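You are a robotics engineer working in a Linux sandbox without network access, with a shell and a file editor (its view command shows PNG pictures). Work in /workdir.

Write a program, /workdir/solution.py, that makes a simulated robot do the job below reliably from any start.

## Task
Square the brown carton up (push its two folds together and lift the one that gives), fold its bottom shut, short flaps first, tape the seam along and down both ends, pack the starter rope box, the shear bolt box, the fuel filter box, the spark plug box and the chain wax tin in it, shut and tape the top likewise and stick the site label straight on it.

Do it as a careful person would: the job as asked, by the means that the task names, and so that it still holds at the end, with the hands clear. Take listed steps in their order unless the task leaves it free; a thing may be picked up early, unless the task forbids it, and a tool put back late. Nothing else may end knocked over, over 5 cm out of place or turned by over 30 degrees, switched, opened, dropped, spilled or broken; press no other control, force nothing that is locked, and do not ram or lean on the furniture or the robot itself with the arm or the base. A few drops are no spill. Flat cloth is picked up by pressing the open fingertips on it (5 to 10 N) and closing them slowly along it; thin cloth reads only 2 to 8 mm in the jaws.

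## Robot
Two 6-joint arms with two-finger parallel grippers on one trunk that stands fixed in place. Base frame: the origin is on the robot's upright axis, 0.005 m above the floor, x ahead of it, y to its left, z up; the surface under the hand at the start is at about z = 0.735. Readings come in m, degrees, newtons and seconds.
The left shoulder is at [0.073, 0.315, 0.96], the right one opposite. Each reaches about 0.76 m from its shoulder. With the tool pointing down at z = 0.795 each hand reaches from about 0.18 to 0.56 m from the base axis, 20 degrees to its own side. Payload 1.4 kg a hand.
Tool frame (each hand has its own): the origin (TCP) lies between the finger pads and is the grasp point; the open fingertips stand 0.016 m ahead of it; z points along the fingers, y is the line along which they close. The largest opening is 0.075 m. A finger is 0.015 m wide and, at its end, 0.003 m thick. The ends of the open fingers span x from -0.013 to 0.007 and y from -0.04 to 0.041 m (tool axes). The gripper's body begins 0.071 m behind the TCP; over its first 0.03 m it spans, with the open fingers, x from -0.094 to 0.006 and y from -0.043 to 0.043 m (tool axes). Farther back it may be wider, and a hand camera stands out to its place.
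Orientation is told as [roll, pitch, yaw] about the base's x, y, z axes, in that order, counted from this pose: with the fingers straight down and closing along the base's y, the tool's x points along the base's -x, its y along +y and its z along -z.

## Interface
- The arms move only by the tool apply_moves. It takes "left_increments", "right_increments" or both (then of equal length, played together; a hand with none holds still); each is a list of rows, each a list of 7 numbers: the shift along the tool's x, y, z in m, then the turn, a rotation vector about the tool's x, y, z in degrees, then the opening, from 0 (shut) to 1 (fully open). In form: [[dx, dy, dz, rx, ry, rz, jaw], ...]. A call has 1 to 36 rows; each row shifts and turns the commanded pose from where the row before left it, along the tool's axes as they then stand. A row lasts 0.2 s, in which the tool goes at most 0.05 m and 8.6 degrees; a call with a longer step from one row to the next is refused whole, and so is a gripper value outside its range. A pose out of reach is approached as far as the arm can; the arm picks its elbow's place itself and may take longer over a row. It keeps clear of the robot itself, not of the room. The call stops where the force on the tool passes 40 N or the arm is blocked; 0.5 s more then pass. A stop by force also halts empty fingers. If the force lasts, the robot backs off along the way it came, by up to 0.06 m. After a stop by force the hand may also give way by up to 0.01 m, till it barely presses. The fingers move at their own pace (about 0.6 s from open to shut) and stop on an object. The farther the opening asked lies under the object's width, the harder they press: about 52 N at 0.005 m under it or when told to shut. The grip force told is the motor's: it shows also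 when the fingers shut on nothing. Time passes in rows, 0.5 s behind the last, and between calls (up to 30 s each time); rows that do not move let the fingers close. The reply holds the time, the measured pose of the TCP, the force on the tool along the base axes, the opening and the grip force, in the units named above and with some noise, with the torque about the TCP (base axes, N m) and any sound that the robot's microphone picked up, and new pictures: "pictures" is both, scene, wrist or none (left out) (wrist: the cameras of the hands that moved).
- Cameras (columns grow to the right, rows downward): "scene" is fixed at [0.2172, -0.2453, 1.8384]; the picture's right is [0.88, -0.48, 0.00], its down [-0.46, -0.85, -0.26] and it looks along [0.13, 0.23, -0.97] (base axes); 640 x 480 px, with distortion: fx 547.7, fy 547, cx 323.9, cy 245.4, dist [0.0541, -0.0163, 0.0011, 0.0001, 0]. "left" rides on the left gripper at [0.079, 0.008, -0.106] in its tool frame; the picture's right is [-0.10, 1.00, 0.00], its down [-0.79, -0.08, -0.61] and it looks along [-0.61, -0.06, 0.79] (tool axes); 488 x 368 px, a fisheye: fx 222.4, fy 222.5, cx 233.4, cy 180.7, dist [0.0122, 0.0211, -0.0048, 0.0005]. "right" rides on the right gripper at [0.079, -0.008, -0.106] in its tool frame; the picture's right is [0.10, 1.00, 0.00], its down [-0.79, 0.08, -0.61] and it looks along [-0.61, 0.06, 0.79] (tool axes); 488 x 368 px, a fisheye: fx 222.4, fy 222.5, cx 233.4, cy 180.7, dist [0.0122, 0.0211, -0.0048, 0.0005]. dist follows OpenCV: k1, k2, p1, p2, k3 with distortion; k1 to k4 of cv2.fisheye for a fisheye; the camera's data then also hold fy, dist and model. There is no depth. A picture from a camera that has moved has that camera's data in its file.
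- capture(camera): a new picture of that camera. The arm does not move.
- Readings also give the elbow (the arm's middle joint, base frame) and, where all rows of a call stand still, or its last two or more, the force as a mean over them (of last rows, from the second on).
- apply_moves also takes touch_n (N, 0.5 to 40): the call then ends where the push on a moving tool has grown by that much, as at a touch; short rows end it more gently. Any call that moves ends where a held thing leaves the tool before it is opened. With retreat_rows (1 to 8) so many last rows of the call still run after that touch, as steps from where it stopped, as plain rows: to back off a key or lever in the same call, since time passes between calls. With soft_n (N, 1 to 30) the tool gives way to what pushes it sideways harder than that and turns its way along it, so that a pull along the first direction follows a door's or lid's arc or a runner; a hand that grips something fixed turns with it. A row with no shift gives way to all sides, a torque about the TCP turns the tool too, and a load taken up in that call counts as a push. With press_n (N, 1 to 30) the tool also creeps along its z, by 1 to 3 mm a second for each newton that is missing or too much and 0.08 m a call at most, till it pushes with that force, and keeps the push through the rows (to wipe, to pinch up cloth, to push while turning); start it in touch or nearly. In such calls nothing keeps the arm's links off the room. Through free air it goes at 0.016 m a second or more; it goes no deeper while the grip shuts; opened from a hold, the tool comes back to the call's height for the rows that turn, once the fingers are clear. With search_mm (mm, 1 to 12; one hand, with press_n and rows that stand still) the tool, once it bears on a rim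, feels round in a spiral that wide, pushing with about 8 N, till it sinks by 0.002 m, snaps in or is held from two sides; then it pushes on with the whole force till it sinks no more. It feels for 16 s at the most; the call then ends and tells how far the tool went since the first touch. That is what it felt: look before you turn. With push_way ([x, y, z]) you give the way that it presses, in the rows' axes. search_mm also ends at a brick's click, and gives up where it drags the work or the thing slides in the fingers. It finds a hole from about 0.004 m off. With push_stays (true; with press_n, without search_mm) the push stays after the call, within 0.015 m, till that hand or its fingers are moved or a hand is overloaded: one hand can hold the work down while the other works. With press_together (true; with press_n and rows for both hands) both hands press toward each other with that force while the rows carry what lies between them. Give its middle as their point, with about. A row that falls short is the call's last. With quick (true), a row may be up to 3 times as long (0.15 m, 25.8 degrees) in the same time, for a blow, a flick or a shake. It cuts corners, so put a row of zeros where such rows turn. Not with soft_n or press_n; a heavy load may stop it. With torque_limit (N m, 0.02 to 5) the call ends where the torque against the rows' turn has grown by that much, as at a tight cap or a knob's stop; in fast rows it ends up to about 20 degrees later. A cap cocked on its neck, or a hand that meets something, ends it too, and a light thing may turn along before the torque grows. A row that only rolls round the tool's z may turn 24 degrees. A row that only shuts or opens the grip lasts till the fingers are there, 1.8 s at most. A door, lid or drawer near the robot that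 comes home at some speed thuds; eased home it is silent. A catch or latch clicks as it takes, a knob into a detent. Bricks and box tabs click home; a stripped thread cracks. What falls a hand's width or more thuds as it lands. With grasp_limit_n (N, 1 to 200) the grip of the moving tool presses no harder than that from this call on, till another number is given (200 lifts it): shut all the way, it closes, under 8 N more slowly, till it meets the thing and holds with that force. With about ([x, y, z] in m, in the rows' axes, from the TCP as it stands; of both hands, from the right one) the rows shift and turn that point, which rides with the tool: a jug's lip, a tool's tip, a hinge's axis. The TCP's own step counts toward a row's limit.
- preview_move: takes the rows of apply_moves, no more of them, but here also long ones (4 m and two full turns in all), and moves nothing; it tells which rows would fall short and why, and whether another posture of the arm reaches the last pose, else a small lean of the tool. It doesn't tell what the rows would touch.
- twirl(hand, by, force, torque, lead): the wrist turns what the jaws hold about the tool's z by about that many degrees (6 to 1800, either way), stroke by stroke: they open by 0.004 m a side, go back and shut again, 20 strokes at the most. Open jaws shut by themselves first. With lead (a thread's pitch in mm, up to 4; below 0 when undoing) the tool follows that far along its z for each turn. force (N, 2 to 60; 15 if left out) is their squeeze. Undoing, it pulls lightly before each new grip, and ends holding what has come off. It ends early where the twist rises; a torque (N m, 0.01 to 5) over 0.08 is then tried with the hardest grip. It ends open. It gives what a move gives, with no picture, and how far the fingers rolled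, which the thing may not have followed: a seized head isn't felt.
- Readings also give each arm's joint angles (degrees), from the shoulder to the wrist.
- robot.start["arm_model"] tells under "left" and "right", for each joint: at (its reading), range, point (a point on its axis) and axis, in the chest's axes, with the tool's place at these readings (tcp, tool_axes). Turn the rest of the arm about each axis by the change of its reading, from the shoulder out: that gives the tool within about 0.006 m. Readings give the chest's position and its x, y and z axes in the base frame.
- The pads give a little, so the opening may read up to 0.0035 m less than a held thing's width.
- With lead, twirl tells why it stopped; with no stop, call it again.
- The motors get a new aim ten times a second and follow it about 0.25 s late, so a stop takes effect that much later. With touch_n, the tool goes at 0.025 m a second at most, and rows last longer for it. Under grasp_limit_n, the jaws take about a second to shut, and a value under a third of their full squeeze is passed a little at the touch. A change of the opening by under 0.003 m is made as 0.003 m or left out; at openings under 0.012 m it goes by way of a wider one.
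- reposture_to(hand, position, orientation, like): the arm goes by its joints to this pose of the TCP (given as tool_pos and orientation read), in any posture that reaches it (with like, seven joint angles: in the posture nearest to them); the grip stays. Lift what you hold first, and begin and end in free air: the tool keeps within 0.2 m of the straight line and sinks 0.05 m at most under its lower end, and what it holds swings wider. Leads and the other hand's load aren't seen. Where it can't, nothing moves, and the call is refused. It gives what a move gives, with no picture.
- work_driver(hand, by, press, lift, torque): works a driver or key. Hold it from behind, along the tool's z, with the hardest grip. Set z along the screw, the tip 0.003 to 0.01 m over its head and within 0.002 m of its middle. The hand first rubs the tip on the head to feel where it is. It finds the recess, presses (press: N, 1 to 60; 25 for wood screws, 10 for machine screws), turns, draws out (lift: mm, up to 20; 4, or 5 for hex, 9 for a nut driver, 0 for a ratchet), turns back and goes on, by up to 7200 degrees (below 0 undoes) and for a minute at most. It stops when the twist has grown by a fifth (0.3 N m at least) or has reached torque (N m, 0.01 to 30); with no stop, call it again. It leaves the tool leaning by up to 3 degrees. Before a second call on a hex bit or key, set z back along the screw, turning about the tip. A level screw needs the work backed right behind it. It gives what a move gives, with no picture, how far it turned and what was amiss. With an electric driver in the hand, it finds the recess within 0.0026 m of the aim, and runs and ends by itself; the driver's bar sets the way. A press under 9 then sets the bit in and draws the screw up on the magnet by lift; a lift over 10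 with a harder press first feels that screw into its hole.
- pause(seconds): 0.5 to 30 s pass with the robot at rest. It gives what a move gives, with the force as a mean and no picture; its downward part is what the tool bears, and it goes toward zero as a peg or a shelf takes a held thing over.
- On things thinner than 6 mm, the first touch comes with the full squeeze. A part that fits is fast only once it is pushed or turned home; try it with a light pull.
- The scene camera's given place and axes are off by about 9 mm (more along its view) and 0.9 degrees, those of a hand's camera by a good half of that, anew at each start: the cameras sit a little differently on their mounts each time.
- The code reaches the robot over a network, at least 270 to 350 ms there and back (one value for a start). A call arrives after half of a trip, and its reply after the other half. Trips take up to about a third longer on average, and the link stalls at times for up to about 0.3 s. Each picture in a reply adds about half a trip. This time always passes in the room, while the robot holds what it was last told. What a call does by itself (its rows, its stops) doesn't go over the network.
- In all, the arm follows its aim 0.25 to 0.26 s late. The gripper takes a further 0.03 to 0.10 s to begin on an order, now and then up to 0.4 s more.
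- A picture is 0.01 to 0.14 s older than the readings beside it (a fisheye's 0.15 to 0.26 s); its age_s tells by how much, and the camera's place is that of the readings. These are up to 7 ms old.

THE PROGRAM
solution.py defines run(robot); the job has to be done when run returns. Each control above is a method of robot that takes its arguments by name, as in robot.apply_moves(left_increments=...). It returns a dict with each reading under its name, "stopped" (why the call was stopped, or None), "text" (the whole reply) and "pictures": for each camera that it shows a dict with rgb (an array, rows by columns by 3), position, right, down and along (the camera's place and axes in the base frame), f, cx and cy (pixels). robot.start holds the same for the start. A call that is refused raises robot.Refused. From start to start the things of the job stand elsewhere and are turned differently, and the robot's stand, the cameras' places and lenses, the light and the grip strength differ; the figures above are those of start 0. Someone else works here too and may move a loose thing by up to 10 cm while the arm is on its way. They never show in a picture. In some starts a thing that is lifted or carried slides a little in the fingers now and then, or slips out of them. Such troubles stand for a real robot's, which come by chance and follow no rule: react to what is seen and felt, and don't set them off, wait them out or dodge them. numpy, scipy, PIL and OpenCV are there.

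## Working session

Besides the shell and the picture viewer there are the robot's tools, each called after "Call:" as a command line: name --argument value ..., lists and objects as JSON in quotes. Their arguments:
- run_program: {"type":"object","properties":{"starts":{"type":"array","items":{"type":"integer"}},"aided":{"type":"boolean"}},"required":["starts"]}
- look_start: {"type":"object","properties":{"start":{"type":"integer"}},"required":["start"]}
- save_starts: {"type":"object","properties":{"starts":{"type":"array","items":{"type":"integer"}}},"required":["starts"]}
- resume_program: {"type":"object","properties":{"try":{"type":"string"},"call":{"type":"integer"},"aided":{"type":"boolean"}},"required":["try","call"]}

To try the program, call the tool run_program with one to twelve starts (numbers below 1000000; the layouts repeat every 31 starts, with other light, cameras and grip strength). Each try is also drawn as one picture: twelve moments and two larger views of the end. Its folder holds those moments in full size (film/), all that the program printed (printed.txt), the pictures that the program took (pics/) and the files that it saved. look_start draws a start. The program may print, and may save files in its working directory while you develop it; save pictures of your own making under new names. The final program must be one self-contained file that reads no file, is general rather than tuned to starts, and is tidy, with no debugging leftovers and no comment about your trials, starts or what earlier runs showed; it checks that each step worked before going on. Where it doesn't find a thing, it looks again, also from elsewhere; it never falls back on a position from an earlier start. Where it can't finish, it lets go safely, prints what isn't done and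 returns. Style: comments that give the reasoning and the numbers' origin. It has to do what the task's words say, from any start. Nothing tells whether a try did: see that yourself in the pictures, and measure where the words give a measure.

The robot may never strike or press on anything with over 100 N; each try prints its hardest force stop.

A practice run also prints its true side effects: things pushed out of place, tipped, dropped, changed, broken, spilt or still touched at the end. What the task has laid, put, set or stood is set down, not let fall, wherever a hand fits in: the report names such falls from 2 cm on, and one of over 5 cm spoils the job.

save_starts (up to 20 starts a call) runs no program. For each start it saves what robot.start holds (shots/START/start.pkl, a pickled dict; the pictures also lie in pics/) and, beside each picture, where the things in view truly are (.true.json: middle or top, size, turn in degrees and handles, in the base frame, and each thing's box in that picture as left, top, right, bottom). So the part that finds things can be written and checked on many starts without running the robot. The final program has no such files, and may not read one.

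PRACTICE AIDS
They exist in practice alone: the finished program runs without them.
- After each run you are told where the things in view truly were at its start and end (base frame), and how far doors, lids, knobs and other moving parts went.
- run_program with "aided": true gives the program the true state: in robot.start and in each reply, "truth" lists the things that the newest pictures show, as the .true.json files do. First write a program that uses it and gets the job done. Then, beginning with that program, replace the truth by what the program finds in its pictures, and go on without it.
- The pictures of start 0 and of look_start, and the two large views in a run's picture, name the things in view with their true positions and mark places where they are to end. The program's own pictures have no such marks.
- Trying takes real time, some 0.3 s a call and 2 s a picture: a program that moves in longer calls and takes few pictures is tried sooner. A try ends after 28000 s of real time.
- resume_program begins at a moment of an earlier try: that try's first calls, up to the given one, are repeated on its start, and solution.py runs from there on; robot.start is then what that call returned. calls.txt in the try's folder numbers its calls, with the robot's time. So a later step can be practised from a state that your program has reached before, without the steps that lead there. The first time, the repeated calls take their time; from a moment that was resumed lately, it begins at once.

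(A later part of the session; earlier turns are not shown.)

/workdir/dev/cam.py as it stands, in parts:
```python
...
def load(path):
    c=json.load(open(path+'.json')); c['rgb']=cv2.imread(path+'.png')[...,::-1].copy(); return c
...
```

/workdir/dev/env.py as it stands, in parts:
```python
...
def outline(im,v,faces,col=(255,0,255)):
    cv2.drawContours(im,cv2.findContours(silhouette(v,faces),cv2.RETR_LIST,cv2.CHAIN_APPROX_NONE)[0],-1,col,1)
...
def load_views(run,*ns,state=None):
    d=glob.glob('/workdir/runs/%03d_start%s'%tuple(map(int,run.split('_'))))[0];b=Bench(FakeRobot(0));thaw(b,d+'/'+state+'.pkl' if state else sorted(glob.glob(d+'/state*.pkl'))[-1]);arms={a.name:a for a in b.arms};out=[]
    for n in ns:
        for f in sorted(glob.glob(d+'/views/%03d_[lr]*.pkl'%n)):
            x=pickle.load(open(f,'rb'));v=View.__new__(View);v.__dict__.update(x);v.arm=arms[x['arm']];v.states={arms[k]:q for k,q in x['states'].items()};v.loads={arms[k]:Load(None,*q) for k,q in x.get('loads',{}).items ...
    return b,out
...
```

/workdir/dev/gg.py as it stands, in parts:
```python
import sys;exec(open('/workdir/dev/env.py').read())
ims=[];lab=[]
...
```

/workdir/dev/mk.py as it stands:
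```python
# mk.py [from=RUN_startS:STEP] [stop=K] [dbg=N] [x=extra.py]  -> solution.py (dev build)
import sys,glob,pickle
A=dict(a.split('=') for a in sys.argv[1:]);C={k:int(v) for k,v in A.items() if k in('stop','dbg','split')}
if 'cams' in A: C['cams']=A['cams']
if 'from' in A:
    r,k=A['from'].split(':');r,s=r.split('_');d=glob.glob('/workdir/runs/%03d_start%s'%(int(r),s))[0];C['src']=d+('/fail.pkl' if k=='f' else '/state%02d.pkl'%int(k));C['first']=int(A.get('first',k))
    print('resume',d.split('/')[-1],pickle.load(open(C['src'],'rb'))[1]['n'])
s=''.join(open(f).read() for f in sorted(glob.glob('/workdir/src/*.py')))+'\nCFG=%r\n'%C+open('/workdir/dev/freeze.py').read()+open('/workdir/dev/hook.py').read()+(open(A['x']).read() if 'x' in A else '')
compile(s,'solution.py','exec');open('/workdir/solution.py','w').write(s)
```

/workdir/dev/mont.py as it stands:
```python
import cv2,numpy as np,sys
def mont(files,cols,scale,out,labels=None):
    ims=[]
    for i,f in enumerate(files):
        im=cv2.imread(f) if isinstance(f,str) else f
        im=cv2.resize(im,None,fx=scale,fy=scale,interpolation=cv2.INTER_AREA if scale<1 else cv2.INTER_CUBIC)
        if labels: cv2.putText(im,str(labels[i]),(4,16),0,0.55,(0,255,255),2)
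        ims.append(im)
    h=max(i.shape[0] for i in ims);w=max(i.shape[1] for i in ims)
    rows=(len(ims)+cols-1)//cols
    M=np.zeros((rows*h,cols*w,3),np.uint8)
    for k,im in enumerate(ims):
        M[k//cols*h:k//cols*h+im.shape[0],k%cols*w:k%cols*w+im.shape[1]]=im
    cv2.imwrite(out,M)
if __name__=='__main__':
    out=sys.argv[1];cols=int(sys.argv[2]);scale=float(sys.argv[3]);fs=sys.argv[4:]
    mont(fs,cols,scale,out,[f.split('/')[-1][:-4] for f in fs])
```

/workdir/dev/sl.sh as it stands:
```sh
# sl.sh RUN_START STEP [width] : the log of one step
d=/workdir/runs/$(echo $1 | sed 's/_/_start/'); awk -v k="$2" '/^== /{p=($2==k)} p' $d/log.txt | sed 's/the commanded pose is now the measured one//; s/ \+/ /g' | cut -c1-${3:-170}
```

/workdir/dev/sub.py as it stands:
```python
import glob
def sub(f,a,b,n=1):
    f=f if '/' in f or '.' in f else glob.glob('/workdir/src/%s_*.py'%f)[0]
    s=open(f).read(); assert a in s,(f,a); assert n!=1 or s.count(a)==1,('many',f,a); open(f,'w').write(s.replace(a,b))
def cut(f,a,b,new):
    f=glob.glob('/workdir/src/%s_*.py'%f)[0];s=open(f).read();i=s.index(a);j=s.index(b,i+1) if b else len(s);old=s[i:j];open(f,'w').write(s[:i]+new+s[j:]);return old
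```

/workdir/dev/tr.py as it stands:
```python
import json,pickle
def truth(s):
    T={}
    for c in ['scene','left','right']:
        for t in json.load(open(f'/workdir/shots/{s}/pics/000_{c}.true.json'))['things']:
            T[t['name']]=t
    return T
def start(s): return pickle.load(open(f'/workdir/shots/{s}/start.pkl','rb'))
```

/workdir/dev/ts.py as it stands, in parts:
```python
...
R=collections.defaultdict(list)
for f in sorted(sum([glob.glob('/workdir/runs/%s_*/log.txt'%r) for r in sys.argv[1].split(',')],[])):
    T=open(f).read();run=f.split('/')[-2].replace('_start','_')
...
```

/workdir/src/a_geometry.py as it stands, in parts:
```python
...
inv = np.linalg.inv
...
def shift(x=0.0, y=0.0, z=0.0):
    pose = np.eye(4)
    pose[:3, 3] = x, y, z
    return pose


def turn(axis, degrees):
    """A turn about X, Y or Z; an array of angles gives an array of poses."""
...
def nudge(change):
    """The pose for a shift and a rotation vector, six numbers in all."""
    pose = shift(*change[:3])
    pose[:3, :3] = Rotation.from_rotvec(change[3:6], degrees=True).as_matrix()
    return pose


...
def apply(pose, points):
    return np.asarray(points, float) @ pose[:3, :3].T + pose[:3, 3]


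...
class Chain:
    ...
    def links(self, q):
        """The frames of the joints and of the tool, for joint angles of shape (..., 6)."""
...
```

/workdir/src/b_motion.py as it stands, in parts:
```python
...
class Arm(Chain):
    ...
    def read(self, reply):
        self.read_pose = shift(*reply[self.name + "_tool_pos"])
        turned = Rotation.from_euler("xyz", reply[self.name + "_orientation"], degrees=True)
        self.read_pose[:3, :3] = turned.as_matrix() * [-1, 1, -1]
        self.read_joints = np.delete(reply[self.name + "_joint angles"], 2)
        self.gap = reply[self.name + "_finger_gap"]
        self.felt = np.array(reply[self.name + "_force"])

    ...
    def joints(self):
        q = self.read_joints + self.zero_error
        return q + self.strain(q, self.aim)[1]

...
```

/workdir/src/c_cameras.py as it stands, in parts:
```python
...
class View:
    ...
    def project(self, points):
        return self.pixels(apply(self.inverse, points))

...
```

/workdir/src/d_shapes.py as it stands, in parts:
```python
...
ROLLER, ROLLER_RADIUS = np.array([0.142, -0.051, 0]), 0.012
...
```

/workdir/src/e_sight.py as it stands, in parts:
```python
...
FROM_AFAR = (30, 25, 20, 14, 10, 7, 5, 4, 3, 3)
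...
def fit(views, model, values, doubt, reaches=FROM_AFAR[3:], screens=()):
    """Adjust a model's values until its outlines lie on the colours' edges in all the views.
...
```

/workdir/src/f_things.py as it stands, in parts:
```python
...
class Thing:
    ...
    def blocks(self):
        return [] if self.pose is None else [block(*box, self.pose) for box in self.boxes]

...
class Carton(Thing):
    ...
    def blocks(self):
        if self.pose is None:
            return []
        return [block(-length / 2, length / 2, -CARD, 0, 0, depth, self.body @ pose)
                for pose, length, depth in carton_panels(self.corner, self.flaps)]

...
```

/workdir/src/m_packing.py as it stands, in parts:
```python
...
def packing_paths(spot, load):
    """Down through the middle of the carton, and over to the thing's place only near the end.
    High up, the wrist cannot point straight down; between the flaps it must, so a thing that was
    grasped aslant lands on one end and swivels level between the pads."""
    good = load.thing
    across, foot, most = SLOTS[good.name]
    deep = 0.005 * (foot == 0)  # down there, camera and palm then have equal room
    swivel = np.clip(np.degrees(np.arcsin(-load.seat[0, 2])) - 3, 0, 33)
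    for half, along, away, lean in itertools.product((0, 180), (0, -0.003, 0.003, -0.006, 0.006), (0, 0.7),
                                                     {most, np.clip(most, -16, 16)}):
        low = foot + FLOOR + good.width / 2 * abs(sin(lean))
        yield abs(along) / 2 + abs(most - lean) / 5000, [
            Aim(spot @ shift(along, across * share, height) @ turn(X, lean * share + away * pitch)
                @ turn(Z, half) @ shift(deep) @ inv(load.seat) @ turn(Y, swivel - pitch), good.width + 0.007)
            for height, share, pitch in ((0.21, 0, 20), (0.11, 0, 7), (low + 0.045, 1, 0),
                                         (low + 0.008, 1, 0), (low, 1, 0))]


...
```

View /workdir/v/a.png

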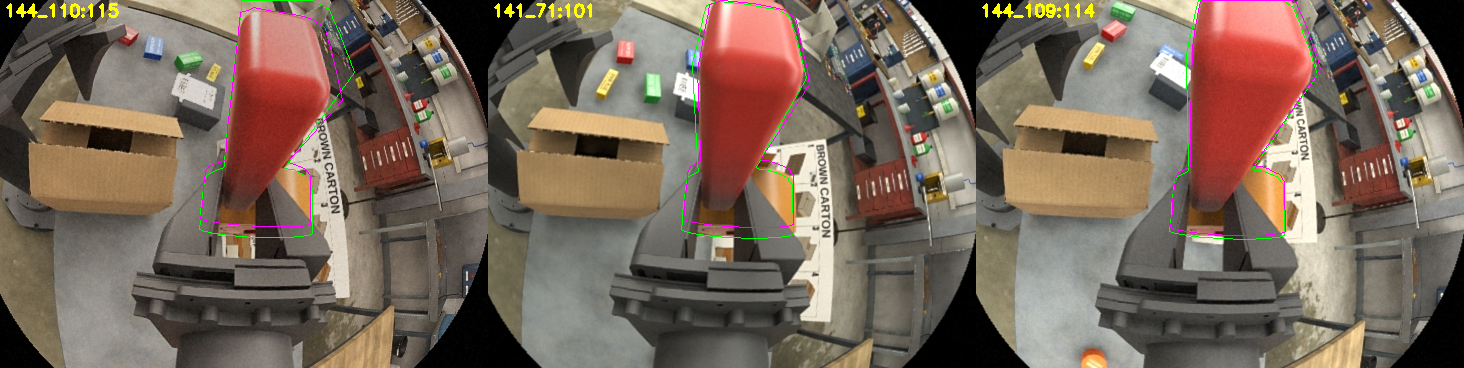

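```bash
cd /workdir && cat > dev/gg2.py <<'E'
import sys,re;exec(open('/workdir/dev/env.py').read())
ims=[];lab=[];R=[]
for f in sorted(sum([glob.glob('/workdir/runs/%s_*/log.txt'%r) for r in sys.argv[1].split(',')],[])):
  r=f.split('/')[-2].replace('_start','_')
  for n in re.findall(r'gauge #(\d+) tape gun',open(f).read()):
    n=int(n)
    try: b,vs=load_views(r,n-1,state='state05' if n<230 else 'state15')
    except Exception: continue
    if len(vs)<2: continue
    view=vs[-1];arm=view.arm;seat=view.loads[arm].seat
    for v in vs: del v.loads[arm]
    P=arm.links(view.joints(arm))[-1];th=b.gun
    pose=lambda v:P@nudge([*v[:3],0,v[3],0])@seat
    fs=[fit(w,lambda v:{th.colour:apply(pose(v),th.faces)},np.zeros(4),[.006,.003,.006,6],FROM_AFAR[4:],b.carton.blocks()*(len(w)-1)) for w in ([view],vs)]
    lat=[(inv(pose(np.zeros(4)))@pose(f.values)@np.r_[ROLLER,1])[2]-ROLLER[2] for f in fs];R.append(lat)
    if max(map(abs,lat))>.005:
        print(r,n,*[(np.round(f.values*[1e3,1e3,1e3,1],1).tolist(),int(100*f.match),int(f.shown),int(l*1e3)) for f,l in zip(fs,lat)])
        im=np.ascontiguousarray(vs[0].rgb[...,::-1]);outline(im,vs[0],apply(pose(fs[0].values),th.faces),(0,255,0));outline(im,vs[0],apply(pose(fs[1].values),th.faces))
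        c=np.int32(vs[0].project(apply(pose(np.zeros(4)),-.03*X))).clip([70,70],[418,298]);ims.append(cv2.resize(im[c[1]-70:c[1]+70,c[0]-70:c[0]+70][::-1,::-1],(300,300)));lab.append(r)
print(len(R),np.mean(R,0)*1e3,np.std(R,0)*1e3)
mont(ims[:10],5,1,'/workdir/v/a.png',lab)
E
python3 dev/gg2.py 137,141,144
```

```text
137_62 115 ([0.8, 1.9, 1.2, 1.3], 79, 279, -5) ([1.2, 2.1, 0.5, 1.3], 75, 467, -5)
137_63 106 ([0.1, 1.7, 1.9, 1.0], 82, 158, -5) ([0.9, 1.7, 0.9, 0.4], 87, 294, -2)
137_66 105 ([-0.1, 1.6, 2.4, 1.4], 71, 230, -6) ([3.1, 0.3, -1.3, 1.7], 72, 362, -6)
137_66 270 ([-1.5, 1.3, 5.5, 4.2], 72, 244, -18) ([6.0, -2.2, -4.1, 5.2], 47, 421, -17)
137_67 308 ([-1.2, 1.4, 0.7, 0.3], 67, 140, -1) ([1.6, 1.1, -2.2, -1.4], 56, 247, 5)
137_69 129 ([2.7, 1.4, 2.0, 5.0], 62, 339, -20) ([5.0, 1.6, 0.1, 5.5], 55, 433, -21)
137_70 119 ([1.0, 1.6, 1.6, -0.3], 87, 218, 0) ([2.8, 0.6, -0.3, 1.7], 61, 436, -6)
137_70 330 ([-0.0, 1.6, 1.1, -0.2], 93, 219, 0) ([0.0, 1.7, -2.2, -1.4], 54, 326, 6)
137_72 125 ([2.6, 0.3, -1.3, 1.9], 82, 215, -6) ([3.9, 0.3, -1.9, 1.7], 86, 378, -6)
137_75 119 ([-0.7, 1.9, 4.6, 1.1], 89, 276, -7) ([2.4, 0.0, -0.6, 1.8], 83, 435, -6)
137_76 173 ([0.3, 0.8, 0.6, -0.5], 61, 187, 0) ([1.2, 1.0, 3.7, 1.0], 52, 487, -6)
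141_106 119 ([1.6, 1.5, 2.6, 1.0], 86, 259, -6) ([0.9, 0.9, 1.4, 1.3], 88, 529, -6)
141_106 329 ([-0.9, 1.2, 4.2, 1.1], 80, 266, -6) ([1.5, 0.9, 2.1, 1.1], 85, 390, -6)
141_71 101 ([2.8, 1.0, 4.1, 3.4], 67, 285, -16) ([9.4, -0.3, -2.1, 3.6], 62, 327, -15)
141_77 127 ([1.0, 0.9, 2.3, 5.6], 96, 300, -21) ([6.2, -1.5, -3.9, 6.1], 72, 435, -20)
141_77 303 ([0.2, 1.0, 1.2, 3.6], 79, 275, -13) ([0.2, 1.1, 1.7, 3.7], 81, 339, -14)
141_80 101 ([-1.5, 0.8, 4.1, 1.6], 76, 251, -8) ([0.7, 1.2, 3.5, 1.3], 72, 396, -7)
141_80 292 ([0.3, 2.1, 2.6, 1.1], 81, 234, -6) ([6.2, 3.0, -0.5, 0.6], 66, 382, -5)
141_81 113 ([1.1, 0.7, 1.4, 1.0], 99, 288, -5) ([2.0, -0.3, -0.4, 1.4], 83, 451, -5)
141_81 274 ([0.5, 1.5, 1.6, 1.1], 57, 284, -5) ([1.2, 1.2, 0.1, 2.2], 58, 523, -8)
141_82 119 ([-0.8, 0.7, 3.1, 1.3], 90, 280, -6) ([2.1, 0.2, 0.2, 1.3], 78, 455, -5)
141_83 109 ([-0.5, 1.5, 3.7, 0.7], 85, 159, -5) ([3.3, -0.9, -0.3, 3.1], 54, 374, -11)
141_83 132 ([-1.3, 1.7, 1.5, 0.9], 87, 176, -3) ([3.4, -2.9, -6.4, 5.6], 64, 373, -15)
141_87 115 ([-0.1, 1.7, 0.9, -0.3], 74, 236, 0) ([1.7, 1.1, -0.5, 1.4], 54, 457, -5)
141_88 117 ([2.5, 1.3, -2.6, 1.9], 70, 275, -5) ([4.9, 0.6, -3.5, 1.7], 68, 383, -5)
141_88 307 ([-1.1, 1.3, -2.8, 6.4], 61, 354, -18) ([4.5, 0.0, -4.7, 2.3], 54, 454, -6)
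141_88 317 ([0.6, 2.6, -2.9, -2.3], 67, 243, 9) ([3.4, 2.7, -2.4, -3.2], 65, 427, 10)
141_88 332 ([1.3, 2.8, -0.9, 2.1], 68, 180, -6) ([6.3, 0.8, -5.7, 3.6], 74, 296, -9)
144_107 308 ([0.9, 1.3, 0.9, 2.9], 88, 346, -10) ([2.0, 1.8, 0.3, 2.9], 82, 430, -11)
144_108 115 ([2.8, -1.0, -1.2, 3.1], 68, 320, -10) ([4.2, -1.7, -2.8, 3.2], 62, 536, -10)
144_108 277 ([0.9, -0.4, -1.2, 1.6], 81, 260, -4) ([3.9, -2.6, -6.6, 2.8], 60, 589, -6)
144_110 115 ([-1.8, 0.1, 6.9, 3.7], 63, 297, -16) ([-0.3, -0.3, 2.8, 2.1], 57, 428, -9)
144_110 151 ([0.2, 0.7, 2.7, 1.3], 76, 220, -6) ([3.0, 0.5, 0.1, 1.0], 70, 345, -5)
144_110 360 ([-1.0, 0.6, 2.2, 0.6], 73, 224, -3) ([4.0, 0.6, -4.5, -2.8], 65, 278, 10)
144_113 105 ([-0.5, 1.4, 0.8, 1.4], 84, 263, -5) ([2.0, -0.3, -2.4, 1.9], 71, 419, -5)
144_113 280 ([-0.2, 1.0, 1.7, 1.0], 79, 276, -4) ([0.2, 0.8, 0.8, 1.3], 66, 369, -5)
144_117 105 ([0.2, 2.2, -0.1, 1.5], 78, 265, -5) ([4.1, 1.6, -1.0, 1.0], 80, 334, -4)
144_122 101 ([-0.3, 0.9, 1.6, 3.6], 78, 244, -13) ([2.8, 0.4, 0.8, 3.0], 68, 376, -12)
78 [-4.775 -4.598] [5.175 5.537]
```

View /workdir/v/a.png

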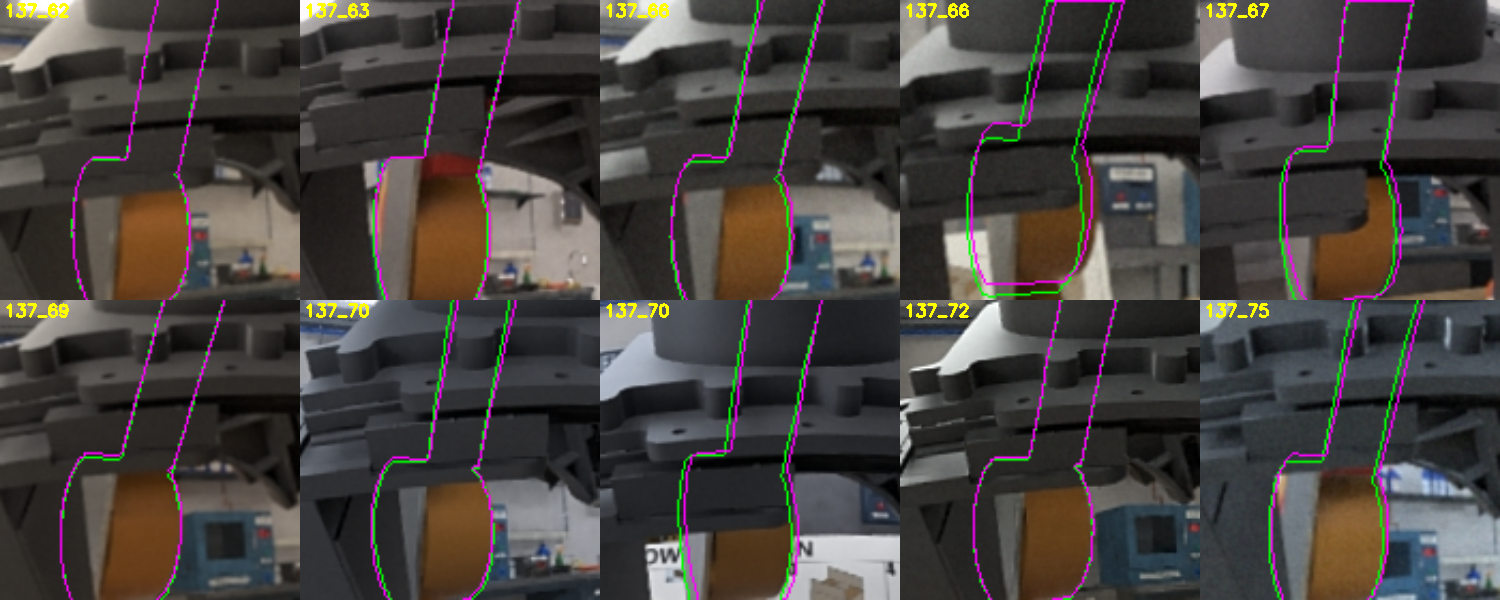

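```bash
cd /workdir && python3 - <<'E'
exec(open('/workdir/dev/sub.py').read())
sub('m','''                @ turn(Z, half) @ shift(deep) @ inv(load.seat) @ turn(Y, swivel - pitch), good.width + 0.007)
''','''                @ turn(Z, half) @ shift(deep) @ inv(load.seat) @ turn(Y, swivel - pitch),
                good.width + 0.007, -3 * Z * (height == low))
''')
sub('m','''swivels level between the pads."""''','''swivels level between the pads. A light push
    overcomes the rubbing of the flaps."""''')
E
cat src/n_label.py; sh dev/sl.sh 124_19 17 150 | head -14; python3 dev/mk.py dbg=0
```

```text
# ---------------------------------------------------------------- the label

# The label is pinched by its faces, at the end that stands out of the feeder. The fingers dip by a
# little more than their wedge, so that they can bring that end down on the carton; the rest of the
# label then hangs at HANG degrees. The hand may be turned in the label's plane and lie on either side.
PINCH, DIP, HANG = -0.043, 30, 43
LABEL_GRIPS = [(abs(yaw) / 6000, turn(Y, DIP) @ hand(0 * Z, yaw - roll, 0, roll))
               for yaw in (15, 0, -15, -30, -45, -60) for roll in (90, -90)]
# The leaflet shows it in the middle of a long flap; out of reach, another place on the top will do.
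LABEL_PLACES = [(np.hypot(x, y) / 8, shift(x, 0.03 - y, CARD)) for x in (0, 0.04, -0.04, 0.02, -0.02) for y in (0, 0.03)]


def peeling_path(label, grip):
    """The fingers rise as they shut, since they bend the label's end up."""
    return [Aim(label.pose @ shift(PINCH + x, 0, z - 0.003) @ grip, gap) for x, z, gap in (
        (-0.04, 0.03, 0.03), (-0.03, 0, 0.03), (0, 0, 0.03), *[(0.003, 0.007, 0)] * 2,
        (-0.03, 0.005, 0), (-0.04, 0.03, 0), (-0.04, 0.11, 0))]


def laying_path(place, grip):
    """The label's far end lands first and the rest is swung down about it; the fingers draw out."""
    def at(angle, gap=0.0, x=0.0, y=0.0, z=0.0):
        return Aim(place @ shift(LABEL_HALF[0] + x, y, z) @ turn(Y, angle) @ shift(PINCH - LABEL_HALF[0])
                   @ turn(Y, -angle) @ grip, gap)
    return [at(HANG, z=0.05), *(at(angle) for angle in (HANG, 30, 17, 5)),
            *[at(5, 0.012, z=0.004)] * 3, at(5, 0.012, -0.032, 0, 0.006), at(5, 0.012, -0.032, 0.1, 0.03)]


def dabbing_paths(place, spots):
    """Two fingertips press on each of some spots."""
    for yaw, pitch in itertools.product((80, 65, 95, 50), (30, 40, 50)):
        def at(x, y, z, force=0):
            return touching(place, [x, y, z - 0.003], hand(0 * Z, yaw, pitch), [0.006, 0, TIP], -force * Z, 0.019)
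        yield abs(yaw - 80) / 5000 + (pitch - 30) / 5000, [
            at(*spots[0], 0.05),
            *(at(*spot, *how) for spot in spots for how in ((0.012, 0), (0, 0), (0, 6), (0, 6), (0, 0), (0.012, 0))),
            at(*spots[-1], 0.05)]


def label_grips(bench, blocks):
    return [(cost + AMPLE - min(spare, AMPLE), grip) for cost, grip in LABEL_GRIPS
            for spare in [room(bench.left, peeling_path(bench.label, grip), blocks, Load())] if spare > 0]


def label_needs(bench, height, places=LABEL_PLACES[:1]):
    grips = label_grips(bench, bench.obstacles(bench.label, bench.carton, *bench.loose))
    return [Need(bench.left, [(cost + extra, laying_path(shift(z=height) @ place, grip))
                              for cost, grip in grips for extra, place in places]),
            Need(bench.right, list(dabbing_paths(shift(z=height), [(0.08, 0.05)])))]


def lay_label(bench):
    """The right hand holds the label's middle down while the left one comes off its glue."""
    left, right = bench.arms
    carton, label = bench.carton, bench.label

    def best_hold(place, grip):
        blocks, lay = bench.obstacles(carton), laying_path(ahead(carton.top) @ place, grip)
        spare, beside = room(left, lay, blocks, Load()), swept_by(left, lay[4:5], Load())
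        return rate(dabbing_paths(ahead(carton.top) @ place, [(0.038, 0), (0.002, 0)]), lambda path: min(
            spare, room(right, path, blocks), 3 * room(right, path[:9], beside)) if spare > 0 else spare)

    def best_place(grip):
        return rate(LABEL_PLACES, lambda place: best_hold(place, grip).room)

    if bench.label_place is not None:
        return
    if not left.load.blocks:
        bench.loose = []  # the gun is back in its place
        bring(bench, LENGTHWISE, label_needs(bench, carton.top[2, 3], LABEL_PLACES[:6:2]))
        grip = choose(label_grips(bench, bench.obstacles(label)), lambda grip: best_place(grip).room, "take the label")
        from_afar = bench.views_of(label.pose[:3, 3], [left], 0.28)
        bench.find(label, from_afar)
        bench.reach_for(label, lambda: {left: peeling_path(label, grip)})
        label.refit(from_afar + bench.look([left]))  # from here alone it is seen almost edge on
        path = peeling_path(label, grip)
        bench.move({left: path[:3]}, speed=0.05)
        for aim in path[3:]:
            with contextlib.suppress(Failed):  # once a finger is on its glue, there is no way back
                bench.move({left: [aim]}, speed=0.04, grasp_limit_n=20)
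            LOG('  peel', STATE(bench, [left]))
        if coloured(bench.look([left]), "white", apply(label.pose, sheet(0, 0.05, -0.03, 0.03))) > 0.5:
            raise Failed("the label is still on the feeder")
        hanging = [block(0, 0.1, -0.04, 0.04, -0.01, 0.01, inv(grip) @ turn(Y, HANG))]
        left.load = Load(seat=inv(grip), blocks=hanging, balls=balls_on(hanging))
        LOG('  label grip', [k for k, (_, each) in enumerate(LABEL_GRIPS) if each is grip], best_place(grip)[1])
    grip = inv(left.load.seat)
    place = needed(best_place(grip).option, "lay the label")
    hold = carried(inv(ahead(carton.top)), best_hold(place, grip).option)
    bench.find(carton, bench.views_of(carton.top[:3, 3], [right], 0.33, 15))
    lay = bench.reach_for(carton, lambda: {left: laying_path(ahead(carton.top) @ place, grip)})[left]
    hold = carried(ahead(carton.top), hold)
    bench.move({left: lay[:5]}, speed=0.05)
    left.load, bench.label_place = Load(), place
    try:
        bench.travel({right: hold[0]})
        bench.move({right: hold[:11]}, speed=0.05)
    finally:
        bench.move({left: lay[5:]}, speed=0.04)
    bench.move({right: hold[11:]}, speed=0.05)


def see_label(bench):
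    """Find the label on the carton's top; returns how far it is askew."""
    carton = bench.carton
    views = bench.views_of(carton.top[:3, 3], bench.arms, 0.33)
    bench.find(carton, views)
    found = fit(views, lambda v: {"white": apply(ahead(carton.top) @ bench.label_place @ placed(*v), LABEL_SHEET)},
                [0, 0, 0, 0], [0.02, 0.02, 0.005, 10], FROM_AFAR)
    LOG('  label', found[:3], G.truth.get('site label', {}).get('yaw'), TRUE()[-28:])
    if found.match < 0.4:
        raise Failed("the label is not to be seen on the carton")
    bench.label_place = bench.label_place @ placed(*found.values * [1, 1, 0, 1])
    return abs(yaw_of(bench.label_place))


def press_label(bench):
    see_label(bench)
    spots = list(itertools.product((-0.038, 0, 0.038), (0, -0.024, 0.024)))
    bench.move(bench.reach_for_carton(lambda arm: dabbing_paths(ahead(bench.carton.top) @ bench.label_place, spots),
                                      "press the label on", [bench.right]), speed=0.05)
    if (askew := see_label(bench)) > 5:
        print(f"The label is {askew:.0f} degrees askew.")
== 17 lay the label on #300 t=1036 cpu=92
 spot [ 0.435 -0.095] 7 0.015 here
 fit #302 label [0.515 0.267] [-1] m0.85 189 d[-1 1 0] 
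 !! #304 {'stopped': 'stopped in row 1 (left hand): the held thing left the tool; '} |l e[ 8 3 10] 2d F[-1 1 1] g0 |r e[-2 -2 -1] 1d F[0 0 0] g41
 FAILED #305 a move ended early (stopped in row 1 (left hand): the held thing left the tool; )
 spot [ 0.435 -0.095] 7 0.015 here
 fit #309 label NO [0.507 0.248] [4] m0.43 190 d[ -8 -19 5] 
 fit #309 label NO [0.507 0.248] [4] m0.43 190 d[ -8 -19 5] 
 fit #309 label [0.46 0.241] [30] m0.80 150 d[-55 -26 31] 
 FAILED #309 the label is not where the hands expect it
 spot [ 0.435 -0.095] 7 0.007417 here
 fit #313 label NO [0.46 0.242] [32] m0.16 190 d[0 1 3] 
 fit #313 label NO [0.46 0.242] [32] m0.16 190 d[0 1 3] 
 fit #313 label [0.463 0.251] [-7] m0.59 170 d[ 4 10 -36] 
```

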